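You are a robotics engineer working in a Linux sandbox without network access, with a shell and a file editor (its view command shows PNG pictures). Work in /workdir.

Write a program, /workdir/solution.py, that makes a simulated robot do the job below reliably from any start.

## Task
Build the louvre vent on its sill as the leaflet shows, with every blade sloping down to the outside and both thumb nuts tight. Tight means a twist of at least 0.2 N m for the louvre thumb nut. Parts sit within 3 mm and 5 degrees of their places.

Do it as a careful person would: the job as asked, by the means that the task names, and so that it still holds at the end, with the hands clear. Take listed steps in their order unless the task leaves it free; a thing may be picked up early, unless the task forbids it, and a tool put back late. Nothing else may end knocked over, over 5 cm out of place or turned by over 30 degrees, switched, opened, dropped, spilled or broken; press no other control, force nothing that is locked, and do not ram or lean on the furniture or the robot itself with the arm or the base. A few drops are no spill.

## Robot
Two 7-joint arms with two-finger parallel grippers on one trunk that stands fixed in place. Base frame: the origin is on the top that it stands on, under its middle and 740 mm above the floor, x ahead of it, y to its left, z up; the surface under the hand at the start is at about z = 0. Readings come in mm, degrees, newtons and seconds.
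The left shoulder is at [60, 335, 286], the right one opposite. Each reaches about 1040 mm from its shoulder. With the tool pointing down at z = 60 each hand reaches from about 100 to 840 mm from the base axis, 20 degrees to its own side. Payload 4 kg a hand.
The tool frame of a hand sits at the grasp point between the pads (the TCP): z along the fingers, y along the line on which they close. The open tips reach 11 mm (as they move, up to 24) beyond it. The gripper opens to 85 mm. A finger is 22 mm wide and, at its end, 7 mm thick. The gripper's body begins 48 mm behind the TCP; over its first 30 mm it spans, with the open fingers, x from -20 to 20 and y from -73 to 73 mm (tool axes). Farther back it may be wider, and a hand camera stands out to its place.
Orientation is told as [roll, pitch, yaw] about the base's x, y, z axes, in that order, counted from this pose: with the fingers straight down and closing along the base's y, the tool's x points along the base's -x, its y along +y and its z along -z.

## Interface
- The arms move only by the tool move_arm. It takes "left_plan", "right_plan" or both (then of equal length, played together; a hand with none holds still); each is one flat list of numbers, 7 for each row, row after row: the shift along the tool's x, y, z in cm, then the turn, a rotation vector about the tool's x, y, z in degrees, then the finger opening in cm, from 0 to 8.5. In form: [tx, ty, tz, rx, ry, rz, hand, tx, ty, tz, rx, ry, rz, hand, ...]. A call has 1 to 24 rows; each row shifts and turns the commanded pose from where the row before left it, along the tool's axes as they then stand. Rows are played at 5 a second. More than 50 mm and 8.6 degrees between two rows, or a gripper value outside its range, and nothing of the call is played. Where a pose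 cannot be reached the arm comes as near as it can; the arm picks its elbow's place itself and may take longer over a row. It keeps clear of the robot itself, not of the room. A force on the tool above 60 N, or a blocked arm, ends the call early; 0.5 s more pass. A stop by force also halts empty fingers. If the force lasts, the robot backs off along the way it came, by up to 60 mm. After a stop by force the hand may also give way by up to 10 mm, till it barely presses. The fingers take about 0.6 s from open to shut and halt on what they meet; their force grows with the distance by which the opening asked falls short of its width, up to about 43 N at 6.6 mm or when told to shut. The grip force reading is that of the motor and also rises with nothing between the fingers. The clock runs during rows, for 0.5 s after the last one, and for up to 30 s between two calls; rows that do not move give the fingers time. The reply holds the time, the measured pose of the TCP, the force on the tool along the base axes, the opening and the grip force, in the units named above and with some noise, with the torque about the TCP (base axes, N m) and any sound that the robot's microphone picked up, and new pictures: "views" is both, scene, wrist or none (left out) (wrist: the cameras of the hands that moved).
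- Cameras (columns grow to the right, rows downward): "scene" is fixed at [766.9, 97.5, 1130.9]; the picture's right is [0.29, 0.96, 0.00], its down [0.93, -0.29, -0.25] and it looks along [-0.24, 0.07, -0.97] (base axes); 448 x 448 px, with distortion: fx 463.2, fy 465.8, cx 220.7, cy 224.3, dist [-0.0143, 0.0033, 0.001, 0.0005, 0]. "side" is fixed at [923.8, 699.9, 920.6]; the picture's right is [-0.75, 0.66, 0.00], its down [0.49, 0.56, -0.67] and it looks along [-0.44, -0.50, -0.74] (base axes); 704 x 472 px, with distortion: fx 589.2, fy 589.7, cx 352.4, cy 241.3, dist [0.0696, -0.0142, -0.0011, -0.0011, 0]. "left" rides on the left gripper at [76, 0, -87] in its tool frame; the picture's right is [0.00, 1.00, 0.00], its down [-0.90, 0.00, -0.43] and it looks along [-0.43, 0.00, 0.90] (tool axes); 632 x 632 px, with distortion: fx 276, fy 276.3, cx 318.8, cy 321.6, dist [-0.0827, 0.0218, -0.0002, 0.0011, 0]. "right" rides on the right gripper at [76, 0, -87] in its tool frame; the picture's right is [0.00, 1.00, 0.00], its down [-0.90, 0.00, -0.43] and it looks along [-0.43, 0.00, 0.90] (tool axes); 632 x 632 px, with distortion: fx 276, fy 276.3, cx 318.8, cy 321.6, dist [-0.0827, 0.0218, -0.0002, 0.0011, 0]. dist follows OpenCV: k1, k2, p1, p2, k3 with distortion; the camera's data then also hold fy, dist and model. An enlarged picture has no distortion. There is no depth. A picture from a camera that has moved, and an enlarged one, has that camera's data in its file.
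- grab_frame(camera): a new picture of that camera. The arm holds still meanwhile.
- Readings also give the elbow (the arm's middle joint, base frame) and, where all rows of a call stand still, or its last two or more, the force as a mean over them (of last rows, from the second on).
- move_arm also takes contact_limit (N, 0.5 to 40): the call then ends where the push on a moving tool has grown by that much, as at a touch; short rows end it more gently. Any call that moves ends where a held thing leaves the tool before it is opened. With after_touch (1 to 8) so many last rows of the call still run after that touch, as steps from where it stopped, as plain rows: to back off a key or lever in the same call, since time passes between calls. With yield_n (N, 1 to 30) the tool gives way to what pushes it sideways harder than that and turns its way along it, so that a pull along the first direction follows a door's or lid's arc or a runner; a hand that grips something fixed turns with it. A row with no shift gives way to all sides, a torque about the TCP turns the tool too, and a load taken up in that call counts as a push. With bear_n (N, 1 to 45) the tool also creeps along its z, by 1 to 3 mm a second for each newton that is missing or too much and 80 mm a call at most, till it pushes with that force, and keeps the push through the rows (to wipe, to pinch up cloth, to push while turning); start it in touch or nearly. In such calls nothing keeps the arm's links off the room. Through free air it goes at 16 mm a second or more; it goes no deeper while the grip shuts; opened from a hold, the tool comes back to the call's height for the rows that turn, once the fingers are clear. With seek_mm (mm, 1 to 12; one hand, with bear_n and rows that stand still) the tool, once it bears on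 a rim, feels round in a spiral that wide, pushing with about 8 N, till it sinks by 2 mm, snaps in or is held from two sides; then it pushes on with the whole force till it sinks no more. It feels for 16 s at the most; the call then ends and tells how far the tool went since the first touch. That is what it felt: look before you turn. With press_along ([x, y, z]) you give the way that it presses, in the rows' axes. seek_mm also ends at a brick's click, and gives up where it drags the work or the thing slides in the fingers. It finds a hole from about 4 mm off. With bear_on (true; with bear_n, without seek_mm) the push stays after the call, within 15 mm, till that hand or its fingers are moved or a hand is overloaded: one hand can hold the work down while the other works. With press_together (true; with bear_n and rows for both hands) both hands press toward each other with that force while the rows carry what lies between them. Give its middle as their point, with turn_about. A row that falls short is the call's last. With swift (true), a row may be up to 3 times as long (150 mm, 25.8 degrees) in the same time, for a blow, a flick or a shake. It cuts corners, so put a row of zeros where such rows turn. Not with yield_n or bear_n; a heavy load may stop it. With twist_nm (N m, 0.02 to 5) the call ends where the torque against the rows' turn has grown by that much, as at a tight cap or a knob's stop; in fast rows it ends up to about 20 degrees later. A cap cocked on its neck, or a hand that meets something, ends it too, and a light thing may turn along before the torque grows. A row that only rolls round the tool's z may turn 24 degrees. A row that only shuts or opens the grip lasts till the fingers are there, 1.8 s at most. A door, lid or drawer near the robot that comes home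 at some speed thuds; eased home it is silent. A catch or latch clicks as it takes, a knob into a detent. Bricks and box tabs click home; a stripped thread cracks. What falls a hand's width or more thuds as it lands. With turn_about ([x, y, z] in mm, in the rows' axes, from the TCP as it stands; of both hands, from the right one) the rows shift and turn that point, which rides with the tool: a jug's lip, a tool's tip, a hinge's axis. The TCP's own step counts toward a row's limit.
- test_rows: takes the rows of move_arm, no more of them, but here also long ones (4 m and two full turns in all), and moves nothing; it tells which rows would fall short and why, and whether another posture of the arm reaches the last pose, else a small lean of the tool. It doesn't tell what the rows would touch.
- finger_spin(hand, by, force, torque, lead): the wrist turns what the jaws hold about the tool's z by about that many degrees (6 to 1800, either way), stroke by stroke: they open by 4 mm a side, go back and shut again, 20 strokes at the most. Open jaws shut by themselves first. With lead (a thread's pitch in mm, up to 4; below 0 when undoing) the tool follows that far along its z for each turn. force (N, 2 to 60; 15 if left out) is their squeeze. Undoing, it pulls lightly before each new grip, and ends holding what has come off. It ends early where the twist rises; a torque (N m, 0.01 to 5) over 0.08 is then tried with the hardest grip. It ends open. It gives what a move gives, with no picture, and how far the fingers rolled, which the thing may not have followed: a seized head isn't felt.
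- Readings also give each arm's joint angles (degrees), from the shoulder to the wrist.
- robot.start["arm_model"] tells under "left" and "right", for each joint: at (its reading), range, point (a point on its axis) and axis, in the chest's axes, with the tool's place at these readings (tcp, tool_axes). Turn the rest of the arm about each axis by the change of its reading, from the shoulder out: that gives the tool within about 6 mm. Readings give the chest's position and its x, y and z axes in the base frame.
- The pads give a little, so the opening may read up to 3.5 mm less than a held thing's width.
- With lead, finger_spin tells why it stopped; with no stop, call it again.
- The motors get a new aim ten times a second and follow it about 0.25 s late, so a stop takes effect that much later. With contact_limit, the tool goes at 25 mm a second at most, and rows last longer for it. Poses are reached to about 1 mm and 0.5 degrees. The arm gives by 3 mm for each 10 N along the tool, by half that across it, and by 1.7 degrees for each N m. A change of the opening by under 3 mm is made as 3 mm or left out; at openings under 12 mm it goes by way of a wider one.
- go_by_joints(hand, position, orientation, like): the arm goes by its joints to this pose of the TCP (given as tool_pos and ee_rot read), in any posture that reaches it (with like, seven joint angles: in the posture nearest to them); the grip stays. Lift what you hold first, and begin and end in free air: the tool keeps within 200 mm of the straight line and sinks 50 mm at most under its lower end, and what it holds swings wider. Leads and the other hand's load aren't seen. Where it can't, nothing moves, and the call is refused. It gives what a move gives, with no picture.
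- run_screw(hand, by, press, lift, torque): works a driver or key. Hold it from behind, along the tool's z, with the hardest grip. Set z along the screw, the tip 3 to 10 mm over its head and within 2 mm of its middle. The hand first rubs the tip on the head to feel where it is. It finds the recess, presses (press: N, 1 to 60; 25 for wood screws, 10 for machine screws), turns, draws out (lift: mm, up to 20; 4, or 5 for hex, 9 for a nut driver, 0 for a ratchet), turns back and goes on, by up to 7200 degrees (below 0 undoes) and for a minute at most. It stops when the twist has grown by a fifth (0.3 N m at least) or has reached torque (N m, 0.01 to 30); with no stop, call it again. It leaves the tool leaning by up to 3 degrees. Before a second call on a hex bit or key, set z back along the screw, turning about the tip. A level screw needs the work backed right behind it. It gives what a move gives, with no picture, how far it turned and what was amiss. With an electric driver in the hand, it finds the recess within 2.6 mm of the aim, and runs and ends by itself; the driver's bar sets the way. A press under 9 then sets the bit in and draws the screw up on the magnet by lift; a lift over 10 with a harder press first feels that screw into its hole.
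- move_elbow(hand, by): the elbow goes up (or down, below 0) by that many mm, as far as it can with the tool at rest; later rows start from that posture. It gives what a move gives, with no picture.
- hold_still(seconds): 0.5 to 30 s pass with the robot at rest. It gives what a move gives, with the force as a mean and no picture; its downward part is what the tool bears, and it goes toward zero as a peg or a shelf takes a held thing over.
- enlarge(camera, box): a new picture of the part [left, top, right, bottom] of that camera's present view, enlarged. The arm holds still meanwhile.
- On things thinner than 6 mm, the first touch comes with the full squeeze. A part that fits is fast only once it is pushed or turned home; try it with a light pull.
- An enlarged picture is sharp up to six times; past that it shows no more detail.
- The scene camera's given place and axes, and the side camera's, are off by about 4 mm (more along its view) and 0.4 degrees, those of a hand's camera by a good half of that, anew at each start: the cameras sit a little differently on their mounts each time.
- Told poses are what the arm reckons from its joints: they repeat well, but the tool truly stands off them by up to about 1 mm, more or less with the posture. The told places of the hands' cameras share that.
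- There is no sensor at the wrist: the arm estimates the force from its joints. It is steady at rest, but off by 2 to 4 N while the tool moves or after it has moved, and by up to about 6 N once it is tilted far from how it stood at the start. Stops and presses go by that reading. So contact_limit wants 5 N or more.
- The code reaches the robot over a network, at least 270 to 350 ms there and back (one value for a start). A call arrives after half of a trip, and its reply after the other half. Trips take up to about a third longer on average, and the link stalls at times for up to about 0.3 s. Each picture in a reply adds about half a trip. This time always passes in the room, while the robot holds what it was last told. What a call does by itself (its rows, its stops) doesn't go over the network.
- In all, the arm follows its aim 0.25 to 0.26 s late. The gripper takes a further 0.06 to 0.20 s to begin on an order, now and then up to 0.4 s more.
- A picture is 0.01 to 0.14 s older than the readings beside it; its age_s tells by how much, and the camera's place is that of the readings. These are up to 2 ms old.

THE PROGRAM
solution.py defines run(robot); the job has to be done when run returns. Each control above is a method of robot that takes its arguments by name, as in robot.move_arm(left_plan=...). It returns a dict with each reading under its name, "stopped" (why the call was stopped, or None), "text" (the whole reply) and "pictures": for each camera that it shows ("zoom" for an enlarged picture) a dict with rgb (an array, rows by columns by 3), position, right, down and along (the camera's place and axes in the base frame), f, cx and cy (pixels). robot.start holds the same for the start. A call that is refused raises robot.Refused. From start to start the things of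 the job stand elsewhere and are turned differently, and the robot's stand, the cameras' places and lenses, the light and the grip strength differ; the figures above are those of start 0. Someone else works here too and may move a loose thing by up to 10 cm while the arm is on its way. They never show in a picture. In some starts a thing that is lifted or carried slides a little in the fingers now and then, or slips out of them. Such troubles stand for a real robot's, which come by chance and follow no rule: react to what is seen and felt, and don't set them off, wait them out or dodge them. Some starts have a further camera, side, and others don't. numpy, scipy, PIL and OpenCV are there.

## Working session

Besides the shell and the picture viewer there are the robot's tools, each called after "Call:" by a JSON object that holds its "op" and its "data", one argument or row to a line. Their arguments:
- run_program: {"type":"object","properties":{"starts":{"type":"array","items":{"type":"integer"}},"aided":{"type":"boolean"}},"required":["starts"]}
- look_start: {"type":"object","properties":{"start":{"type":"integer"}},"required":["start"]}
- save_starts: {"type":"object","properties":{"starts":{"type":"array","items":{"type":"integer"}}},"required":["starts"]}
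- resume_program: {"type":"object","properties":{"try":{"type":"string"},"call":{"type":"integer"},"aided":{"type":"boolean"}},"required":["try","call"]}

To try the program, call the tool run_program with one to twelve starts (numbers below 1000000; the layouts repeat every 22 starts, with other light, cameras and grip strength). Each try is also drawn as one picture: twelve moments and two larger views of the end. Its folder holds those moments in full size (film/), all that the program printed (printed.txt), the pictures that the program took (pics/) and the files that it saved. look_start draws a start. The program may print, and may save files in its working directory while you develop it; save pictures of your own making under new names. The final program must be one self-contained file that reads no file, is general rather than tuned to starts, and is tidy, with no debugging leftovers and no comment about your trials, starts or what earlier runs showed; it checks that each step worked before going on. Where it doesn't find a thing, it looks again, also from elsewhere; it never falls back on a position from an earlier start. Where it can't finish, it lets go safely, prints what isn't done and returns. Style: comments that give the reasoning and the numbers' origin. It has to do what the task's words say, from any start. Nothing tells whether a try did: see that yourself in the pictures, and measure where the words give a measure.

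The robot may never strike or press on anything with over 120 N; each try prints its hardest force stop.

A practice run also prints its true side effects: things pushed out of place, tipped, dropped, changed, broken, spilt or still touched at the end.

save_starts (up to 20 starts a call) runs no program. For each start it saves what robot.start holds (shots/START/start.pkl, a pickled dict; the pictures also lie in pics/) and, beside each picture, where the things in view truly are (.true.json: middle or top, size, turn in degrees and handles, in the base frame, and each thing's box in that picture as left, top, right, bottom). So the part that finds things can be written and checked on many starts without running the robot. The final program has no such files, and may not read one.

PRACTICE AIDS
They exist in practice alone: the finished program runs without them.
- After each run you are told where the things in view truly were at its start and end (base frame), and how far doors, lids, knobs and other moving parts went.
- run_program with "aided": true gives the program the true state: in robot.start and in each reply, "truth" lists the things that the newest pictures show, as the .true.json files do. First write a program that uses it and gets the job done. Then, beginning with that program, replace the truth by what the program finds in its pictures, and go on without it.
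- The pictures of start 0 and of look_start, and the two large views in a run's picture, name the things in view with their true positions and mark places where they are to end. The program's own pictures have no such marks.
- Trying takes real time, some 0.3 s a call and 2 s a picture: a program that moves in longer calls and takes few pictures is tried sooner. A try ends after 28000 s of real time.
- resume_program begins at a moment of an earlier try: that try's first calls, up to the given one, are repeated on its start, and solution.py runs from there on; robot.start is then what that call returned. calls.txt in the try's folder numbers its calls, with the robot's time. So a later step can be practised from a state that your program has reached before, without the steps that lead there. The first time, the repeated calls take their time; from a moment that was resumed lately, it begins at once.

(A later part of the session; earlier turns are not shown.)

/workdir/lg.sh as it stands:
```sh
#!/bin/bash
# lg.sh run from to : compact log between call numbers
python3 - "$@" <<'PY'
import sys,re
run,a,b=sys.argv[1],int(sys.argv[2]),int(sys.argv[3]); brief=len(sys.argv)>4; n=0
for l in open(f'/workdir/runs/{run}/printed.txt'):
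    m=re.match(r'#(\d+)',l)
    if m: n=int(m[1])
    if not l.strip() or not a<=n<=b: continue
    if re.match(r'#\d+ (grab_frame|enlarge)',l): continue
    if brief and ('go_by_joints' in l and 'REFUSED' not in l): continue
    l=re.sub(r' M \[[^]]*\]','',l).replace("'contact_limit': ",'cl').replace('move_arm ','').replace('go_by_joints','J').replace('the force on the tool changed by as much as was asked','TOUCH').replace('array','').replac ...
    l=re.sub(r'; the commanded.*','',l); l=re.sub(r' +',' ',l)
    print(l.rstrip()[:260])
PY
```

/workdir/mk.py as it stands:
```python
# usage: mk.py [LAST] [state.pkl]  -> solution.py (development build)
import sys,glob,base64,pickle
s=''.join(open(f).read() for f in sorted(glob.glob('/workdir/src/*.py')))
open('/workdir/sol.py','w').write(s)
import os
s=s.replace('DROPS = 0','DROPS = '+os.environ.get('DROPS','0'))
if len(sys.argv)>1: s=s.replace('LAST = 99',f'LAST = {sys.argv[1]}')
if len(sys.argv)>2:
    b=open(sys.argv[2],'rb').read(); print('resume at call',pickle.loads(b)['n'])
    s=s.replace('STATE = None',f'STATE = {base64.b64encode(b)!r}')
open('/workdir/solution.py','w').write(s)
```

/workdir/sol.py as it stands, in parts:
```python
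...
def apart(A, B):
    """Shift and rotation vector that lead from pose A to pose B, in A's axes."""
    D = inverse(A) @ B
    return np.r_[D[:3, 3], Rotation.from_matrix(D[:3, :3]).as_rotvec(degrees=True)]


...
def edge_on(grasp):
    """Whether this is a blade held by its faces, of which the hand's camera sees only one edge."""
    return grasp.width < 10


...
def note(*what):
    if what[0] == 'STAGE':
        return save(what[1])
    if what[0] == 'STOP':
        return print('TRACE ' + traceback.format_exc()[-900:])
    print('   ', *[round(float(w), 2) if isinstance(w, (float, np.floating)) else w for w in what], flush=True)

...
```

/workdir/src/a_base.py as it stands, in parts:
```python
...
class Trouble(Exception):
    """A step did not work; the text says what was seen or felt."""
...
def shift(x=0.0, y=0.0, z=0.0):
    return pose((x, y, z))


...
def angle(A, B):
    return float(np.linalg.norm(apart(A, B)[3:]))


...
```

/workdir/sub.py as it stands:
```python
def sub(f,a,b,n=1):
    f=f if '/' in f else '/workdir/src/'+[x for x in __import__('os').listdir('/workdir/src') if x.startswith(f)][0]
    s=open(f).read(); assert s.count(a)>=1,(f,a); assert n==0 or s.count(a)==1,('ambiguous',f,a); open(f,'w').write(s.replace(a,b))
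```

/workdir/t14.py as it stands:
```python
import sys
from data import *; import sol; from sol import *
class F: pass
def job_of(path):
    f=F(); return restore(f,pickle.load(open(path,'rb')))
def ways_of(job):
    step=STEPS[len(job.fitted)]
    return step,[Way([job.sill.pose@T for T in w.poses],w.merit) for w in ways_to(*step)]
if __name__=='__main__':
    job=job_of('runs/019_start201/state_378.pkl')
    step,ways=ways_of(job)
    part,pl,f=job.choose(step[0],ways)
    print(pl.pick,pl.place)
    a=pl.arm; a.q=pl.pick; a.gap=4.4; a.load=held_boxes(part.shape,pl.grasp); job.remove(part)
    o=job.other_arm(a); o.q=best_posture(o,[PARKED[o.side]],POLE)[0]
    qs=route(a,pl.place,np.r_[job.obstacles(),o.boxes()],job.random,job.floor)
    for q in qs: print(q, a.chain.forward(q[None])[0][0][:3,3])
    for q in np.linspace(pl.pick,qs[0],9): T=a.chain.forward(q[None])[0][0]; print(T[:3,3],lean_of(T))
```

```bash
cd /workdir; python3 - <<'E'
from sub import sub
sub('g_', "note('held', self.kind, [round(s, 2) for _, s in slides], apart(np.eye(4), slide))", "note('held', self.kind, len(slides), share, apart(np.eye(4), slide))")
sub('g_', '''        if fitting and edge_on(grasp) and (np.abs(apart(np.eye(4), slide)) > (2, 2, 3, 2, 2, 2)).any():
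''', '''        # A small slide is allowed for; but a blade's is hard to measure, and a large one leaves a poor hold.
        if fitting and (np.abs(apart(np.eye(4), slide)) > ((2, 2, 3, 2, 2, 2) if edge_on(grasp) else (15, 4, 12, 4, 20, 4))).any():
''')
E
./lg.sh 027_start672 240 300 | cut -c1-200;  ./lg.sh 027_start665 345 372 | cut -c1-200
```

```text
#240 823s right {cl14} [350.1,47.5,255.6] [0.1,39.9,-89.8] F [-0.6,2.0,0.0] gap 56.2 0.0
 frame 0.95 [ 0.65 -0.66 0.09 -0.08 0.01 0.01]
 seated black holder 0.59 0.94 [-0.07 0.55 1.36 0.5 0.12 0.1 ]
=== fitted 8 at call 241
 PLAN ('blade',0,2) blade True left 0.25 lean 15.0 37.7 [530.4 194.3 30.5]
#242 831s J right {'dq': 1} [466.3,-371.2,309.2] [1.6,25.7,-125.5] F [-1.4,2.6,0.9] gap 56.2 0.0
#243 835s J right {'dq': 10} [116.8,-654.8,380.6] [0.1,-0.1,179.9] F [1.7,0.0,-1.2] gap 56.2 0.1
#244 838s J left {'dq': 0} [417.1,548.5,342.2] [1.6,-6.7,136.7] F [0.5,-0.8,-0.3] gap 56.2 0.0
#245 842s J left {'dq': 0} [531.8,164.8,281.7] [0.0,-15.0,92.9] F [0.3,-0.3,-1.7] gap 56.2 0.0
 locate blade 0.82 1.0 [ 0.7 -0.36 0. 0. 0. 0.08]
#247 850s left {cl14} [532.3,164.8,112.5] [0.0,-15.0,93.0] F [-1.1,0.5,-1.2] gap 20.4 0.0
 locate blade 0.84 0.96 [ 0.69 -0.01 0. 0. 0. -0.03]
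#249 854s left {cl14} [532.8,163.1,57.1] [0.0,-15.0,93.0] F [-1.5,0.9,0.1] gap 20.4 0.0
#250 855s left {} [533.0,163.1,57.3] [0.0,-14.9,92.6] F [-1.9,0.4,0.3] gap 4.4 19.9
 gauge [-0.5 0.56 0. -0. 0. -0.25]
 held blade [1.0,0.98] [ 0.14 0.55 -1.62 -0.04 -0.14 -0.16]
#253 866s left {cl14} [532.6,162.8,282.7] [0.0,-14.9,92.6] F [-1.4,-0.8,-1.8] gap 4.4 19.9
#254 868s J left {'dq': 1} [413.3,151.6,314.9] [-10.8,-20.0,99.9] F [-1.0,-0.5,-3.3] gap 4.4 20.1
#255 872s J left {'dq': 3} [336.2,142.4,274.3] [-35.9,-12.2,98.7] F [-2.9,0.1,-0.4] gap 4.4 20.0
 frame 0.83 [-0.22 0.48 0.4 -0.02 -0.01 -0.03]
 held blade [1.0,0.95] [ 0.01 0.1 -0.19 -0.01 -0.06 -0.03]
#259 878s left {cl14} [336.6,140.7,186.1] [-35.9,-12.3,98.7] F [-2.0,0.4,-3.1] gap 4.4 20.1
 held blade [1.0,1.0] [-0.05 -0.11 -0.19 -0.04 -0.19 0.3 ]
#262 881s left {cl8} [337.5,140.0,170.3] [-35.9,-12.3,98.7] F [-0.9,-1.4,-3.1] gap 4.4 20.2
 held blade [0.88,0.98] [-0.09 -0.15 -3.98 -0.14 -6.01 0.36]
blade: it does not go between the holders
#265 883s left {cl14} [337.0,140.5,186.7] [-35.9,-12.2,98.7] F [-3.1,-2.1,-4.0] gap 4.4 20.2
#266 887s left {cl14} [336.2,142.0,274.5] [-35.9,-12.2,98.8] F [-2.9,1.0,-3.6] gap 4.4 20.1
#267 888s J left {'dq': 4} [336.1,141.9,274.1] [-35.9,-12.2,98.7] F [-2.7,1.2,-3.5] gap 4.4 20.4
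 frame 0.82 [-0.27 0.17 0.55 -0.04 -0. -0.06]
 held blade [1.0,0.96] [-0.01 0.07 -0.13 -0.02 -0.03 0.05]
#271 894s left {cl14} [336.9,141.0,186.3] [-35.9,-12.3,98.7] F [-0.4,1.0,-1.2] gap 4.4 20.0
 held blade [1.0,0.98] [-0.12 -0.05 -0.3 -0.03 -0.12 0.24]
#274 898s left {cl8} [337.8,140.1,170.1] [-36.2,-11.9,98.8] F [-0.9,0.3,-4.1] gap 4.4 19.8
 held blade [0.85,0.98] [-0.3 -0.11 -4.15 -0.38 -6.19 0.34]
blade: it does not go between the holders
#277 900s left {cl14} [337.6,140.4,186.9] [-36.2,-11.9,98.9] F [-0.5,-0.5,-4.2] gap 4.4 19.8
#278 904s left {cl14} [336.7,141.6,274.2] [-36.2,-11.9,98.9] F [-0.5,-0.7,-2.4] gap 4.4 20.4
#279 907s J left {'dq': 1} [415.7,151.0,315.4] [-11.9,-19.5,100.5] F [-2.1,0.0,-1.7] gap 4.4 20.3
#280 910s J left {'dq': 1} [531.7,165.5,281.8] [-0.1,-14.8,92.9] F [-2.3,-2.0,-2.2] gap 4.4 19.4
 held blade [1.0,0.98] [-0.01 0.08 0.01 0.08 0.17 -0.03]
#284 921s left {cl14} [532.2,163.4,82.3] [0.2,-15.2,92.8] F [-2.3,0.1,-3.3] gap 4.4 19.9
#285 925s left {cl8} [532.5,162.8,57.3] [0.2,-15.1,92.8] F [-4.4,-0.7,3.9] gap 4.4 19.7
 at seat [-0.27 -0.1 0.06 -0.11 0.03 0.01]
#286 926s left {} [532.3,162.9,54.9] [0.2,-15.1,92.8] F [-3.0,-1.5,-0.2] gap 20.7 0.0
#287 928s left {cl14} [532.1,163.2,84.8] [0.1,-15.0,92.8] F [-1.7,-0.3,-3.8] gap 20.7 0.1
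#288 936s left {cl14} [531.4,163.2,259.6] [0.2,-15.0,92.8] F [-1.6,0.5,-2.5] gap 20.7 0.1
setback: the blade did not get to its place
=== fitted 8 at call 288
=== fitted 8 at call 288
 PLAN ('blade',0,2) blade True left 0.25 lean 15.0 37.7 [530.11 192.9 30.5 ]
#289 950s J left {'dq': 2} [528.4,221.1,281.7] [0.1,-15.1,-87.1] F [0.9,0.2,-0.5] gap 20.7 0.1
 locate blade 0.78 0.93 [ 1.81 -0.4 -0. 0. 0. -0.15]
#291 958s left {cl14} [529.1,220.0,111.7] [-0.3,-14.9,-87.3] F [-2.6,-1.9,-1.0] gap 20.7 0.0
 locate blade 0.76 0.96 [-2.8 0.57 0. -0. -0. -0.14]
#293 962s left {cl14} [529.6,222.4,57.6] [0.1,-15.0,-87.4] F [0.1,-0.9,-0.8] gap 20.7 0.1
#294 963s left {} [529.7,222.4,57.9] [0.2,-14.9,-87.4] F [0.3,-0.9,-0.8] gap 4.4 19.9
 gauge [ 0. -0.11 0. 0.19 0. 0.09]
 held blade [1.0,1.0] [-0.04 0.59 -1.5 0.01 -0.17 -0.09]
#297 974s left {cl14} [530.0,222.5,282.9] [0.2,-14.9,-87.4] F [-1.0,0.8,-1.3] gap 4.4 20.2
#298 977s J left {'dq': 3} [365.4,184.0,409.0] [-12.9,-2.3,-172.7] F [-1.5,0.1,-2.5] gap 4.4 20.3
#299 980s J left {'dq': 3} [336.6,142.3,273.5] [-36.0,-12.2,98.5] F [-3.3,1.6,-2.8] gap 4.4 20.2
 frame 0.84 [-0.21 0.26 0.47 -0.04 -0.01 -0.07]
#345 1083s J left {'dq': 11} [116.6,654.9,379.8] [-0.1,0.2,179.8] F [-0.3,0.2,-1.4] gap 61.2 0.0
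#346 1091s J right {'dq': 2} [534.4,-361.6,385.0] [-0.3,0.0,120.6] F [0.5,-3.3,-0.8] gap 56.4 0.1
 locate channel 0.53 0.86 [-0.42 0.15 -0. 0. -0. -0.14]
#348 1100s right {cl14} [533.3,-363.0,207.2] [0.2,0.2,120.6] F [-0.7,-1.5,0.3] gap 61.2 0.0
 locate channel 0.61 0.93 [ 0.34 0.13 0. -0. 0. 0.12]
#350 1104s right {cl14} [534.2,-363.1,152.7] [0.4,-0.1,120.6] F [0.5,-1.2,2.4] gap 61.2 0.0
#351 1106s right {} [534.1,-363.4,152.4] [0.0,-0.4,120.6] F [0.8,-1.6,1.1] gap 45.1 27.4
#352 1116s right {cl14} [535.3,-363.7,386.0] [0.0,-0.4,120.6] F [-0.1,-1.3,-1.9] gap 45.1 27.8
#353 1118s J right {'dq': 1} [442.1,-230.3,384.7] [0.1,0.0,134.9] F [3.4,-1.3,-1.9] gap 45.1 27.6
 frame 0.82 [ 0.44 -0.34 0.67 0.01 -0.04 0. ]
 held channel [0.99,0.76,0.99,0.64,0.53] [-0.3 -0. -0.37 -0.01 0.43 -0.04]
#356 1128s right {cl14} [443.2,-230.4,174.5] [-0.2,-0.2,134.9] F [-1.1,0.1,2.3] gap 45.1 27.6
#357 1131s right {cl10} [438.7,-225.6,175.3] [-0.1,-0.1,135.0] F [2.4,-1.7,-0.7] gap 45.1 27.3 stopped in row 7 (right hand): TOUCH
channel: it does not slide on
#358 1132s right {cl14} [443.0,-230.4,172.6] [0.2,-0.9,135.0] F [0.3,-0.6,0.3] gap 45.1 27.1
#359 1141s right {cl14} [442.6,-231.1,384.1] [-0.1,-0.4,135.0] F [0.8,-2.0,-1.5] gap 45.1 27.9
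#360 1142s J right {'dq': 0} [442.3,-231.1,384.5] [-0.2,0.1,135.0] F [1.2,-2.1,-1.0] gap 45.1 27.2
 frame 0.8 [ 0.59 -0.49 0.08 0.01 -0.04 -0.02]
 held channel [1.0,0.99,1.0,0.7,0.45] [-0.37 -0.01 -0.32 0.02 0.54 -0.12]
#363 1154s right {cl14} [442.4,-231.0,173.2] [0.1,-0.5,135.0] F [-1.0,-0.2,1.7] gap 45.1 27.2
#364 1158s right {cl10} [417.8,-205.7,174.0] [0.1,-0.3,134.5] F [1.9,-4.7,0.9] gap 45.1 27.7
#365 1160s right {cl8} [417.6,-205.7,172.4] [0.2,-0.5,134.5] F [2.5,-4.1,4.8] gap 45.1 27.8
 at seat [ 0.92 0.57 0.61 0.17 0.07 -0.35]
#366 1161s right {} [417.6,-205.6,172.3] [0.2,-0.5,134.6] F [1.0,-1.9,2.3] gap 61.7 0.2
#367 1164s right {cl14} [417.6,-205.9,203.2] [0.2,-0.5,134.6] F [-0.7,-0.2,-1.8] gap 61.7 0.0
#368 1166s right {cl14} [417.8,-206.0,253.2] [0.2,-0.5,134.6] F [1.0,-0.6,-0.1] gap 61.7 0.0
 frame 0.89 [ 0.7 -0.53 0.79 -0.05 0.07 -0.03]
 seated channel 0.66 0.86 [ 0.65 0.41 -0.02 0.1 -0.16 -0.44]
=== fitted 14 at call 369
 PLAN ('head',0,0) head True right 0.77 lean 0.0 0.0 [ 67.83 180.75 6. ]
#370 1173s J right {'dq': 1} [303.7,27.8,293.6] [0.7,-4.2,-89.2] F [2.0,-2.1,1.6] gap 61.7 0.1
#371 1178s J right {'dq': 0} [52.5,167.6,256.6] [-0.1,0.0,40.5] F [0.1,-2.4,-1.1] gap 61.7 0.1
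 locate head 0.65 0.96 [ 0.03 -0.05 0. -0. -0. -0.11]
```

```bash
cd /workdir; python3 - <<'E'
from sub import sub
sub('g_', '''            if share < 0.45 or angle(before, slide) > 2.5:
                raise Trouble('it does not go between the holders')
''', '''            if share < 0.45 or angle(before, slide) > 2.5:
                # The end that has risen stands out farther than was thought; each end has 1.5 mm of play.
                tilts = [(arm.tool @ T @ self.hold.sits)[2, 0] for T in (before, slide)]
                self.hold.sits = self.hold.sits @ shift(1.2 * np.sign(tilts[1] - tilts[0]) * (share > 0.45))
                raise Trouble('it does not go between the holders')
''')
E
python3 mk.py; cat f_bl.txt f_nu.txt | sed 's/np.float64//g' | cut -c1-170; grep -n "def shift" -A3 src/a_base.py; cat src/f_job.py
```

```text
0 026_start460 8 OK  [571. 211.   2.] [-0. -1. -0.] off? [('blade', (0.4), 45)] 0
1 027_start672 8 OK  [599.  46.   2.] [-0. -1. -0.] tbl [('blade', (0.12), 45)] 0
2 026_start460 5 OK  [510. 220.   2.] [-0. -1. -0.] off? [('blade', (0.4), 45)] 0
3 026_start457 2 BAD [157.  66.   2.] [-0. -1. -0.] tbl [] 48
4 026_start454 8 OK  [416. 151.   2.] [-0. -1. -0.] tbl [('blade', (0.34), 45)] 0
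5 026_start446 11 OK  [538. -29.   2.] [-0. -1. -0.] off? [('blade', (0.4), 45)] 0
6 027_start670 8 OK  [612. -18.   2.] [-0. -1. -0.] off? [('blade', (0.28), 45)] 0
7 026_start451 8 OK  [711. 247.   2.] [-0. -1. -0.] off? [('blade', (0.14), 45)] 0
58:def shift(x=0.0, y=0.0, z=0.0):
59-    return pose((x, y, z))
60-
61-
# ---------------------------------------------------------------------------- knowing the table

KIT = {'channel': 2, 'head': 1, 'grey holder': 4, 'black holder': 4, 'nut': 2}
LEAFLET_TOP = 265.0
# Places to look at, for the left hand; the right one takes their mirror images.  A picture from
# 460 mm up takes in half a metre square or more: the first two cover most of what an arm reaches.
OUTLOOKS = (((280, 130), (480, 330)), ((560, 80), (320, 430)), ((200, 200), (660, 330)))
# Scores of match: a part that is there gives 0.35 to 0.85, bare table or another thing under 0.25.
SURE, LIKELY, GONE = 0.45, 0.25, 0.15
SEARCHES = 4    # for one missing part


class Table:
    """What is where on the table, and the arms' ways above it."""

    def __init__(self, robot):
        self.robot = robot
        self.arms = [Arm(robot, 'left'), Arm(robot, 'right')]
        self.random = np.random.default_rng(0)
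        self.things = []        # all that is known, but for what a hand holds
        self.loose = []         # those of them that are still to be fitted
        self.fitted = []        # and those that are, in the leaflet's order
        self.missing = []       # parts to be looked for, with the pose in which they were last known
        self.floor = LEAFLET_TOP    # the height that travel keeps above; lower once the leaflet is found
        self.sill = None
        self.spots = None       # places that are surely on the table
        self.slots = []         # the poses of the blades in their rack

    def others(self, thing):
        return [t for t in self.things if t is not thing]

    def obstacles(self):
        return np.concatenate([POLE] + [t.boxes() for t in self.things])

    def hiding(self, thing, pictures):
        return in_the_way(self.others(thing), thing.shape, thing.pose, pictures)

    def add(self, part):
        self.things.append(part)
        self.loose.append(part)

    def remove(self, part):
        self.things = self.others(part)
        self.loose = [t for t in self.loose if t is not part]
        self.fitted = [t for t in self.fitted if t is not part]

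    def lose(self, part):
        self.remove(part)
        self.missing.append(part)

    def other_arm(self, arm):
        return self.arms[arm is self.arms[0]]

    def travel(self, arm, posture):
        """Takes the arm to a posture above all things, the other arm having made room."""
        self.park(self.other_arm(arm))
        self.swing(arm, posture)

    def swing(self, arm, posture):
        obstacles = np.r_[self.obstacles(), self.other_arm(arm).boxes()]
        for q in route(arm, posture, obstacles, self.random, self.floor):
            arm.go_by_joints(q)

    def park(self, arm):
        if not arm.parked:
            self.swing(arm, best_posture(arm, [PARKED[arm.side]], POLE)[0])
            arm.parked = True

    def look(self, arm, around=None):
        """A picture from the hand, with what the robot hides in it marked."""
        picture = arm.picture(around)
        picture.bias = arm.bias
        own = move_boxes(arm.tool, np.r_[hand_boxes(round(arm.gap))[:7], arm.load])
        pole = [box((-20, 20), (-20, 20), (z, z + 100)) for z in range(0, 800, 100)]
        for b in np.r_[own, self.other_arm(arm).boxes(), BASES, POLE[1:], pole]:
            picture.cover(box_corners(b))
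        return picture

    def views(self, arm, target, far, count, size=None, whim=5):
        """Pictures of the target from that far, with the hand turned differently for each; with a
        size, enlarged to take in so many mm round it.  Fewer if the arm cannot get there.
        With more whim, the first view is less often the plain one from above."""
        obstacles = np.r_[self.obstacles(), PARKING[-arm.side]]
        poses = viewpoints(target, far)
        poses = poses[hand_clearance(poses, hand_boxes(85), np.r_[obstacles, BASES], self.floor) > 28]
        eyes = (poses @ CAMERA)[:, :3, 3]
        clear = np.array([not blocked(target[None], eye, [s for t in self.things if point_gaps(target[None], t.boxes()).min() > 5
                                                         for s in t.solids()])[0] for eye in eyes])
        pictures = []
        if len(poses):
            q, miss = arm.chain.postures(poses, np.zeros(len(poses)))
            merit = posture_merit(arm, q, miss, obstacles)
            fresh = np.array([300 - 3 * lean_of(T) for T in poses]) - np.abs(q[:, 6]) / 10 + self.random.uniform(0, whim, len(q))
            while len(pictures) < count and merit.max() > 0.3:
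                best = np.argmax((merit > 0.3) * merit * fresh * np.where(clear, 1, 0.2))
                merit[best] = 0
                try:
                    self.travel(arm, q[best])
                except Trouble as trouble:
                    print(f'a view is left out: {trouble}')
                    continue
                pictures.append(self.look(arm, size and target + block(*[(-size, size)] * 3)))
                unlike = [angle(T, poses[best]) + np.linalg.norm(eye - eyes[best]) / 3 for T, eye in zip(poses, eyes)]
                fresh = np.minimum(fresh, unlike) if len(pictures) > 1 else np.array(unlike)
        return pictures

    def close_views(self, target, size=None, count=3, whim=5):
        """Pictures of a place, by the arm that is nearest or already at work."""
        pictures = []
        for arm in sorted(self.arms, key=lambda a: np.linalg.norm(target - a.chain.shoulder) + 200 * a.parked):
            pictures += self.views(arm, target, 360, count - len(pictures), size, whim)
        return pictures

    def overview(self, arm, places):
        return [p for x, y in places for p in self.views(arm, np.array([x, arm.side * y, 0]), 460, 1)]

    def survey(self):
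        """Finds the sill, the leaflet and all parts, and the cameras' true seats on the hands."""
        for arm in self.arms:
            if arm.tool[2, 3] < 330:
                arm.move(pose(np.r_[arm.tool[:2, 3], 330], arm.tool[:3, :3]), contact_limit=15)
        seen, outlooks = {arm: self.overview(arm, OUTLOOKS[0]) for arm in self.arms}, list(OUTLOOKS[1:])

        def insist(kind, find, sure, least):
            """Adds what find gives, having looked from further places as long as it was in doubt."""
            while True:
                score, T = (find(sum(seen.values(), [])) or [(0, None)])[0]
                note(kind, score, T is not None and apart(np.eye(4), T))
                if score > sure or not outlooks:
                    break
                places = outlooks.pop(0)
                for arm in self.arms:
                    seen[arm] += self.overview(arm, places)
            if score < least:
                raise Trouble(f'the {kind} is nowhere to be seen')
            self.things.append(Thing(kind, T))
            return self.things[-1]

        self.sill = insist('sill', lambda pictures: detect(pictures, 'sill', (350, 0), 550, 1), 0.3, GONE)
        poses = []
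        for arm in self.arms:
            seen[arm] += self.views(arm, self.sill.middle(), 330, 4)
            poses.append(self.calibrate(arm, seen[arm]))
        self.sill.pose = between(*poses, 0.5)
        for arm, T in zip(self.arms, poses):
            arm.bias = T @ inverse(self.sill.pose)
        insist('leaflet', find_leaflet, 1.25, 1)
        self.floor = CEILING
        middle = self.sill.middle()
        rack = insist('rack', lambda pictures: detect(pictures, 'rack', middle, 560, 1, things=self.things), SURE, LIKELY)
        for y in SLOTS:
            self.add(Thing('blade', rack.pose @ shift(0, y, RACK_FLOOR)))
        pictures = sum(seen.values(), [])
        for kind, count in KIT.items():
            found = detect(pictures, kind, middle, 560, count + 1, things=self.things)
            note(kind, [round(s, 2) for s, _ in found])
            for score, T in (found + [(0, self.sill.pose)] * count)[:count]:
                (self.add if score > SURE else self.missing.append)(Thing(kind, T))
        for part in self.loose:
            self.locate(part, best_views(pictures, part.shape, part.pose, self.hiding(part, pictures)), 4)
        self.slots = [t.pose for t in self.loose if t.kind == 'blade']
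        # Whatever lies between the things that stand on the table is table too.
        hull = ConvexHull([t.middle()[:2] for t in self.things]).equations
        grid = np.array(list(itertools.product(range(0, 900, 20), range(-600, 600, 20), [0.0])))
        self.spots = grid[(grid[:, :2] @ hull[:, :2].T + hull[:, 2]).max(1) < 0]

    def calibrate(self, arm, pictures):
        """Fits the sill and the camera's seat together: seen from all sides, only the true seat
        puts the sill in one place."""
        shape = self.sill.shape
        fits = []
        for flip in (0, 180):
            for picture in pictures:
                picture.set_fix(np.eye(4))
            T = home_in(pictures, shape, self.sill.pose @ turn(Z, flip), Z, (X, Y), 9, 2, finest=1.5)[1]
            T, share = refine(pictures, shape, T, (5, 5, 0.5, 0, 0, 2), 8, calibrate=True)
            fits.append((share, T, inverse(pictures[0].told) @ pictures[0].frame))
        share, self.sill.pose, arm.fix = max(fits, key=lambda f: f[0])
        note('calibration', arm.name, [round(f[0], 2) for f in fits], apart(np.eye(4), self.sill.pose), apart(np.eye(4), arm.fix))
        for picture in pictures:
            picture.set_fix(arm.fix)
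        return self.sill.pose

    def locate(self, part, pictures, reach):
        """Fits a resting part within reach of where it was.  False if it is not there."""
        if not pictures:
            return False
        others = self.hiding(part, pictures)
        turns = not spins_freely(part.kind, part.pose)
        score, T = home_in(pictures, part.shape, part.pose, Z, (X, Y), reach, turns * np.degrees(reach / part.shape.radius), others)
        T, share = refine(pictures, part.shape, T, (2, 2, 0, 0, 0, 2 * turns), 2, others, pose(part.middle()))
        note('locate', part.kind, score, share, apart(part.pose, T))
        if score > LIKELY and share > 0.6 or score > SURE and len(pictures) > 1 or part.faint and score > GONE and share > 0.45:
            part.pose = T
            return True
        return False

    def watch(self, pictures):
        """Notes as missing each loose part whose place these pictures show without it."""
        near = np.array(list(itertools.product((-2, 0, 2), (-2, 0, 2), [0])))
        # A blade lies loose on its ledges till the next holders are on.
        for part in [t for t in self.loose + [t for t in self.fitted[-1:] if t.kind == 'blade'] if not t.faint]:
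            others = self.hiding(part, pictures)
            scores = [match(p, part.shape, part.pose, near, 1.5 / p.scale(part.middle()) + 1, others).max() for p in pictures
                      if p.scale(part.middle()) > 0.5 and in_sight(p, part.shape, part.pose, others) > 0.7]
            if scores and max(scores) < 1.5 * GONE: note('watch', part.kind, part.middle(), max(scores))    # DEV
            if scores and max(scores) < GONE:
                self.lose(part)

    def hunt(self):
        """Looks for the missing parts: round where they were last, then everywhere.  Each new
        search for a part looks from other sides."""
        wanted = [part for part in self.missing if part.searches < SEARCHES]
        for part in wanted:
            if part in self.missing:
                middle = part.middle() * [1, 1, 0]
                pictures = self.close_views(middle + 30 * Z, 170 if part.searches % 2 else None,
                                            5 if part.searches else 4, 5 + 150 * part.searches)
                part.searches += 1
                self.watch(pictures)
                self.pick_out(pictures, middle, 260, askew=True)
        if any(part in self.missing for part in wanted):
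            pictures = [p for arm in self.arms for p in self.overview(arm, sum(OUTLOOKS, ()))]
            self.watch(pictures)
            self.pick_out(pictures, np.array([400, 0, 0]), 640)

    def pick_out(self, pictures, middle, reach, askew=False):
        """Goes to what looks like a missing part in these pictures, and takes a close look.
        With askew, a part is also looked for that does not lie on the bare table."""
        tried = []
        for part in list(self.missing):
            found = [f for rest in resting(part.kind) for f in detect(pictures, part.kind, middle, reach, 2, rest, self.things)]
            if askew and max(found, key=lambda f: f[0], default=[0])[0] < SURE:
                found += detect_askew(pictures, part.kind, middle, reach, self.things, self.random)[:2]
            note('hunt', part.kind, [(round(s, 2), carry(T, part.shape.middle).round().tolist()) for s, T in found if s > 0.15])
            for score, T in sorted(found, key=lambda f: -f[0])[:5]:
                place = carry(T, part.shape.middle)
                on_table = (np.linalg.norm((self.spots - place)[:, :2], axis=1).min() < 250
                            and point_gaps(place[None], np.r_[POLE, BASES]).min() > 5)
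                if score > LIKELY - 0.05 and on_table and not any(k == part.kind and np.linalg.norm(place - p) < 25 for k, p in tried):
                    tried.append((part.kind, place))
                    if self.identify(part, T):
                        break

    def identify(self, part, guess):
        """Tells from close by whether the part is where this guess has it, and how it lies."""
        shape = part.shape
        place = carry(guess, shape.middle)
        pictures = self.close_views(place, 0.7 * shape.radius + 15, 4)
        if len(pictures) < 2:
            return False
        others = in_the_way(self.things, shape, guess, pictures)
        rests = [pose(place * [1, 1, 0]) @ T for T in resting(part.kind)]
        fits = [home_in(pictures, shape, T, Z, (X, Y), 14, 0 if spins_freely(part.kind, T) else 180, others) for T in rests]
        # A pose on the bare table is the likelier one, and is taken unless another fits clearly better.
        askew = detect_askew(pictures, part.kind, place, shape.radius + 25, self.things, self.random)
        askew.append(home_in(pictures, shape, refine(pictures, shape, guess, (2,) * 6, 3, others)[0], Z, (X, Y), 1, 0, others))
        flat = max(fits, key=lambda f: f[0])[1]
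        fits += [(score - 0.06, T) for score, T in askew if misfit(shape, T, flat) > 4]
        score, T = max((f for f in fits if can_rest(shape, f[1], self.things)), key=lambda f: f[0], default=(0, guess))
        share = refine(pictures, shape, T, (0.5,) * 6, 2, others)[1]
        note('identify', part.kind, [round(s, 2) for s, _ in fits], share, carry(T, shape.middle), T[:3, 0], T[:3, 2])
        debug(pictures, part.kind, T, others)
        if score < LIKELY or share < 0.45:
            return False
        part.faint = np.linalg.norm(part.middle() - carry(T, shape.middle)) < 5
        part.pose, part.searches = T, 0
        self.missing.remove(part)
        self.add(part)
        return True

cat: f_nu.txt: No such file or directory
```

```bash
cd /workdir; ps aux --sort=-%cpu | head -5 | cut -c1-160; cat f_bl.txt | sed 's/np.float64//g' | cut -c1-170 | tail -n +9
```

```text
USER       PID %CPU %MEM    VSZ   RSS TTY      STAT START   TIME COMMAND
root        51  0.3  0.0      0     0 ?        S    00:05   4:49 [kswapd0]
root         1  0.2  0.3  67400 14480 ?        S<Ll 00:05   4:01 /process_api --firecracker-init --addr 0.0.0.0:2024 --max-ws-buffer-size 32768 --block-local-co
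```

```bash
cd /workdir; python3 mk.py; python3 -c "import sol"
```

```text
(no output)
```

Call:
{"op": "run_program", "data": {
  "starts": [882,886,887,891,894,895,896,898,899,901]
}}

```text
start 882: the program ran to its end; ended at 1847 s after 480 calls; force stops 0; side effects: none; picture: runs/031_start882/film.png
truly, at the start (base frame, mm): blade holder middle [593.0, -63.0, 20.0], turned 161.0 degrees; blade holder middle [322.0, 145.0, 20.0], turned 141.0 degrees; louvre blade middle [452.0, 23.0, 31.0], turned 137.0 degrees; blade holder middle [664.0, -210.0, 20.0], turned 153.0 degrees; blade holder middle [244.0, 223.0, 20.0], turned 134.0 degrees; louvre blade middle [429.0, -3.0, 31.0], turned 137.0 degrees; blade holder middle [581.0, -147.0, 20.0], turned 119.0 degrees; blade holder middle [255.0, 78.0, 20.0], turned 151.0 degrees; louvre blade middle [405.0, -28.0, 31.0], turned 137.0 degrees; blade holder middle [594.0, -267.0, 20.0], turned 135.0 degrees; blade holder middle [209.0, 125.0, 20.0], turned 106.0 degrees; louvre blade middle [381.0, -54.0, 31.0], turned 137.0 degrees; louvre head middle [123.0, 212.0, 6.0], turned -141.0 degrees; jamb channel middle [489.0, -257.0, 80.0], turned 126.0 degrees; jamb channel middle [114.0, -2.0, 80.0], turned -74.0 degrees; louvre thumb nut middle [696.0, -289.0, 8.0], turned 131.0 degrees
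truly, at the end (base frame, mm): blade holder middle [415.0, -202.0, 80.0], turned 135.0 degrees; blade holder middle [265.0, -52.0, 80.0], turned 135.0 degrees; louvre blade middle [340.0, -128.0, 161.0], turned 135.0 degrees; blade holder middle [415.0, -202.0, 40.0], turned 135.0 degrees; blade holder middle [265.0, -52.0, 40.0], turned 135.0 degrees; louvre blade middle [340.0, -127.0, 121.0], turned 135.0 degrees; blade holder middle [415.0, -202.0, 120.0], turned 135.0 degrees; blade holder middle [265.0, -52.0, 120.0], turned 135.0 degrees; louvre blade middle [339.0, -127.0, 81.0], turned 135.0 degrees; blade holder middle [415.0, -202.0, 160.0], turned 135.0 degrees; blade holder middle [265.0, -52.0, 160.0], turned 135.0 degrees; louvre blade middle [340.0, -128.0, 41.0], turned 135.0 degrees; louvre head middle [339.0, -127.0, 179.0], turned -45.0 degrees; jamb channel middle [264.0, -51.0, 100.0], turned -45.0 degrees; jamb channel middle [417.0, -203.0, 100.0], turned 135.0 degrees; louvre thumb nut middle [419.0, -207.0, 193.0], turned -175.0 degrees
                                                                                                                                                                                                                                                                                                                                                                                                                                                                                                                                                                                                                                                                                                                                                                                                                                                                                                                                                                                                                                                                                                                                                                                                                                                                                                                                                                    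                                                                                                                                                                                                                                                                                                                                                                                                                                                                                                                                                                                                                                                                                                                                                                                                                                                                                                                                                                                                                                                                                                                                               
[480] The louvre vent is built and both nuts are tight. wall 2819 cpu 82 MB 260

start 886: the program ran to its end; ended at 1949 s after 489 calls; force stops 0; side effects: none; picture: runs/031_start886/film.png
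truly, at the start (base frame, mm): blade holder middle [298.0, -160.0, 20.0], turned 27.0 degrees; blade holder middle [458.0, 84.0, 20.0], turned 55.0 degrees; louvre blade middle [394.0, -48.0, 31.0], turned 50.0 degrees; blade holder middle [103.0, -240.0, 20.0], turned 57.0 degrees; blade holder middle [531.0, 152.0, 20.0], turned 61.0 degrees; louvre blade middle [367.0, -26.0, 31.0], turned 50.0 degrees; blade holder middle [153.0, -119.0, 20.0], turned 46.0 degrees; blade holder middle [429.0, 146.0, 20.0], turned 37.0 degrees; louvre blade middle [340.0, -4.0, 31.0], turned 50.0 degrees; blade holder middle [186.0, -172.0, 20.0], turned 7.0 degrees; blade holder middle [463.0, 205.0, 20.0], turned 40.0 degrees; louvre blade middle [313.0, 19.0, 31.0], turned 50.0 degrees; louvre head middle [469.0, 392.0, 6.0], turned 107.0 degrees; jamb channel middle [71.0, -87.0, 80.0], turned 22.0 degrees; jamb channel middle [347.0, 341.0, 80.0], turned -136.0 degrees; louvre thumb nut middle [21.0, -174.0, 8.0], turned 8.0 degrees
truly, at the end (base frame, mm): blade holder middle [151.0, 10.0, 160.0], turned 45.0 degrees; blade holder middle [301.0, 160.0, 160.0], turned 45.0 degrees; louvre blade middle [227.0, 86.0, 161.0], turned -135.0 degrees; blade holder middle [151.0, 10.0, 40.0], turned 45.0 degrees; blade holder middle [302.0, 160.0, 40.0], turned 45.0 degrees; louvre blade middle [227.0, 85.0, 121.0], turned -135.0 degrees; blade holder middle [151.0, 10.0, 80.0], turned 45.0 degrees; blade holder middle [302.0, 160.0, 120.0], turned 45.0 degrees; louvre blade middle [226.0, 85.0, 81.0], turned -135.0 degrees; blade holder middle [151.0, 10.0, 120.0], turned 45.0 degrees; blade holder middle [302.0, 160.0, 80.0], turned 45.0 degrees; louvre blade middle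 [227.0, 85.0, 41.0], turned -135.0 degrees; louvre head middle [227.0, 85.0, 179.0], turned -135.0 degrees; jamb channel middle [150.0, 8.0, 100.0], turned 45.0 degrees; jamb channel middle [303.0, 161.0, 100.0], turned -135.0 degrees; louvre thumb nut middle [306.0, 164.0, 193.0], turned -57.0 degrees
                                                                                                                                                                                                                                                                                                                                                                                                                                                                                                                                                                                                                                                                                                                                                                                                                                                                                                                                                                                                                                                                                                                                                                                                                                                                                                                                                                                                                                                                                                                                                                                                                                                                                                                                                                                                                                                                                                                                                                                                                                                                                                                                                                               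                                                                                                                                                                                                                                                                                                                                   
[489] The louvre vent is built and both nuts are tight. wall 2938 cpu 114 MB 256

start 887: the program ran to its end; ended at 2847 s after 812 calls; force stops 0; side effects: none; picture: runs/031_start887/film.png
truly, at the start (base frame, mm): blade holder middle [247.0, -159.0, 20.0], turned 47.0 degrees; blade holder middle [479.0, 93.0, 20.0], turned 46.0 degrees; louvre blade middle [384.0, -38.0, 31.0], turned 63.0 degrees; blade holder middle [214.0, -247.0, 20.0], turned 27.0 degrees; blade holder middle [569.0, 142.0, 20.0], turned 29.0 degrees; louvre blade middle [352.0, -22.0, 31.0], turned 63.0 degrees; blade holder middle [168.0, -109.0, 20.0], turned 71.0 degrees; blade holder middle [417.0, 126.0, 20.0], turned 52.0 degrees; louvre blade middle [321.0, -7.0, 31.0], turned 63.0 degrees; blade holder middle [64.0, -196.0, 20.0], turned 45.0 degrees; blade holder middle [462.0, 177.0, 20.0], turned 38.0 degrees; louvre blade middle [290.0, 9.0, 31.0], turned 63.0 degrees; louvre head middle [499.0, 322.0, 6.0], turned 147.0 degrees; jamb channel middle [54.0, -95.0, 80.0], turned 37.0 degrees; jamb channel middle [391.0, 253.0, 80.0], turned -115.0 degrees; louvre thumb nut middle [144.0, -275.0, 8.0], turned 17.0 degrees
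truly, at the end (base frame, mm): blade holder middle [152.0, 9.0, 80.0], turned 45.0 degrees; blade holder middle [301.0, 160.0, 120.0], turned 45.0 degrees; louvre blade middle [226.0, 85.0, 161.0], turned 45.0 degrees; blade holder middle [152.0, 9.0, 40.0], turned 45.0 degrees; blade holder middle [302.0, 160.0, 40.0], turned 45.0 degrees; louvre blade middle [226.0, 85.0, 121.0], turned 45.0 degrees; blade holder middle [152.0, 9.0, 120.0], turned 45.0 degrees; blade holder middle [302.0, 160.0, 80.0], turned 45.0 degrees; louvre blade middle [227.0, 85.0, 81.0], turned 45.0 degrees; blade holder middle [152.0, 9.0, 160.0], turned 45.0 degrees; blade holder middle [302.0, 160.0, 160.0], turned 45.0 degrees; louvre blade middle [226.0, 84.0, 41.0], turned 45.0 degrees; louvre head middle [227.0, 84.0, 179.0], turned 45.0 degrees; jamb channel middle [303.0, 161.0, 100.0], turned -135.0 degrees; jamb channel middle [150.0, 7.0, 100.0], turned 45.0 degrees; louvre thumb nut middle [715.0, 632.0, 14.0], turned -132.0 degrees
                                                                                                                                                                                                                                                                                                                                                                                                                                                                                                                                                                                                                                                                                                                                                                                                                                                                                                                                                                                                                                                                                                                                                                                                                                                                                                                                                                                                            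                                                                                                                                                                                           
[66] setback: a grey holder is not where it was
[378] setback: it slipped out of the left hand
[440] setback: a channel is not where it was
[525] setback: it slipped out of the left hand
[554] setback: it slipped out of the left hand
[604] setback: it slipped out of the left hand
[687] setback: no nut is to be found
[724] setback: no nut is to be found
[762] setback: no nut is to be found
[811] setback: no nut is to be found
[811] setback: no nut is to be found
[811] setback: no nut is to be found
[811] setback: no nut is to be found
[811] TRACE Traceback (most recent call last):
  File "solution.py", line 2345, in run
    job.build()
    ~~~~~~~~~^^
  File "solution.py", line 2302, in build
    self.carry_on()
    ~~~~~~~~~~~~~^^
  File "solution.py", line 2310, in carry_on
    raise Trouble('too many tries')
<run_path>.Trouble: too many tries

[811] Stopped: too many tries.
[812] Not done: nut, tightening the nuts. wall 3061 cpu 249 MB 261

start 891: the program ran to its end; ended at 1845 s after 476 calls; force stops 0; side effects: none; picture: runs/031_start891/film.png
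truly, at the start (base frame, mm): blade holder middle [448.0, 41.0, 20.0], turned 123.0 degrees; blade holder middle [551.0, 319.0, 20.0], turned 106.0 degrees; louvre blade middle [567.0, 173.0, 31.0], turned 82.0 degrees; blade holder middle [542.0, 21.0, 20.0], turned 77.0 degrees; blade holder middle [574.0, 420.0, 20.0], turned 69.0 degrees; louvre blade middle [532.0, 178.0, 31.0], turned 82.0 degrees; blade holder middle [471.0, -34.0, 20.0], turned 85.0 degrees; blade holder middle [478.0, 375.0, 20.0], turned 94.0 degrees; louvre blade middle [497.0, 183.0, 31.0], turned 82.0 degrees; blade holder middle [409.0, -98.0, 20.0], turned 114.0 degrees; blade holder middle [392.0, 386.0, 20.0], turned 109.0 degrees; louvre blade middle [463.0, 188.0, 31.0], turned 82.0 degrees; louvre head middle [371.0, 570.0, 6.0], turned 157.0 degrees; jamb channel middle [352.0, -35.0, 80.0], turned 120.0 degrees; jamb channel middle [224.0, 332.0, 80.0], turned -71.0 degrees; louvre thumb nut middle [525.0, -138.0, 8.0], turned 95.0 degrees
truly, at the end (base frame, mm): blade holder middle [350.0, 64.0, 160.0], turned 90.0 degrees; blade holder middle [351.0, 277.0, 160.0], turned 90.0 degrees; louvre blade middle [350.0, 171.0, 161.0], turned 90.0 degrees; blade holder middle [349.0, 64.0, 40.0], turned 90.0 degrees; blade holder middle [351.0, 277.0, 120.0], turned 90.0 degrees; louvre blade middle [350.0, 171.0, 121.0], turned 90.0 degrees; blade holder middle [349.0, 64.0, 80.0], turned 90.0 degrees; blade holder middle [351.0, 277.0, 80.0], turned 90.0 degrees; louvre blade middle [350.0, 171.0, 81.0], turned 90.0 degrees; blade holder middle [350.0, 64.0, 120.0], turned 90.0 degrees; blade holder middle [351.0, 277.0, 40.0], turned 90.0 degrees; louvre blade middle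 [350.0, 170.0, 41.0], turned -90.0 degrees; louvre head middle [350.0, 171.0, 179.0], turned -90.0 degrees; jamb channel middle [351.0, 279.0, 100.0], turned -90.0 degrees; jamb channel middle [349.0, 63.0, 100.0], turned 90.0 degrees; louvre thumb nut middle [350.0, 58.0, 193.0], turned 161.0 degrees
                                                                                                                                                                                                                                                                                                                                                                                                                                                                                                                                                                                                                                                                                                                                                                                                                                                                                                                                                                                                                                                                                                                                                                                                                                                                                                                                                                                                                                                                                                                                                                                                                                                                                                                                                                                                                                                                                                                                                                                                                                                                                                                                                                                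                                                                                                                                                                                                                                                                                                                                   
[476] The louvre vent is built and both nuts are tight. wall 2759 cpu 95 MB 256

start 894: the program ran to its end; ended at 2165 s after 577 calls; force stops 0; side effects: lv holder r1 on the floor; picture: runs/031_start894/film.png
truly, at the start (base frame, mm): blade holder middle [589.0, -79.0, 20.0], turned 128.0 degrees; blade holder middle [367.0, 143.0, 20.0], turned 152.0 degrees; louvre blade middle [459.0, 24.0, 31.0], turned 127.0 degrees; blade holder middle [651.0, -170.0, 20.0], turned 158.0 degrees; blade holder middle [330.0, 193.0, 20.0], turned 95.0 degrees; louvre blade middle [431.0, 3.0, 31.0], turned 127.0 degrees; blade holder middle [487.0, -219.0, 20.0], turned 167.0 degrees; blade holder middle [165.0, 111.0, 20.0], turned 113.0 degrees; louvre blade middle [403.0, -18.0, 31.0], turned 127.0 degrees; blade holder middle [537.0, -117.0, 20.0], turned 111.0 degrees; blade holder middle [267.0, 122.0, 20.0], turned 123.0 degrees; louvre blade middle [375.0, -39.0, 31.0], turned 127.0 degrees; louvre head middle [79.0, 177.0, 6.0], turned -133.0 degrees; jamb channel middle [493.0, -306.0, 80.0], turned 174.0 degrees; jamb channel middle [140.0, 41.0, 80.0], turned -30.0 degrees; louvre thumb nut middle [715.0, -257.0, 8.0], turned 138.0 degrees
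truly, at the end (base frame, mm): blade holder middle [380.0, -167.0, 120.0], turned 135.0 degrees; blade holder middle [230.0, -17.0, 120.0], turned 135.0 degrees; louvre blade middle [459.0, 24.0, 31.0], turned 127.0 degrees; blade holder middle [380.0, -167.0, 40.0], turned 135.0 degrees; blade holder middle [1085.0, -545.0, -724.0], turned 50.0 degrees; louvre blade middle [306.0, -93.0, 121.0], turned -45.0 degrees; blade holder middle [425.0, -210.0, 20.0], turned -60.0 degrees; blade holder middle [230.0, -17.0, 80.0], turned 135.0 degrees; louvre blade middle [305.0, -93.0, 81.0], turned -45.0 degrees; blade holder middle [380.0, -167.0, 80.0], turned 135.0 degrees; blade holder middle [229.0, -16.0, 40.0], turned 135.0 degrees; louvre blade middle [305.0, -93.0, 41.0], turned -45.0 degrees; louvre head middle [79.0, 177.0, 6.0], turned -133.0 degrees; jamb channel middle [493.0, -306.0, 80.0], turned 174.0 degrees; jamb channel middle [140.0, 41.0, 80.0], turned -30.0 degrees; louvre thumb nut middle [715.0, -257.0, 8.0], turned 138.0 degrees
                                                                                                                                                                                                                                                                                                                                                                                                                                                                                                                                                                                                                                                                                                                                                                                                                                                                                                                                                                                                                                                                                                                                                                                                                                                                                                                                                                                  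                                                                                                                                                                                                                                                                                 
[72] setback: a grey holder is not where it was
[120] setback: it slipped out of the right hand
[422] setback: no grey holder is to be found
[473] setback: no grey holder is to be found
[527] setback: no grey holder is to be found
[576] setback: no grey holder is to be found
[576] setback: no grey holder is to be found
[576] setback: no grey holder is to be found
[576] setback: no grey holder is to be found
[576] TRACE Traceback (most recent call last):
  File "solution.py", line 2345, in run
    job.build()
    ~~~~~~~~~^^
  File "solution.py", line 2302, in build
    self.carry_on()
    ~~~~~~~~~~~~~^^
  File "solution.py", line 2310, in carry_on
    raise Trouble('too many tries')
<run_path>.Trouble: too many tries

[576] Stopped: too many tries.
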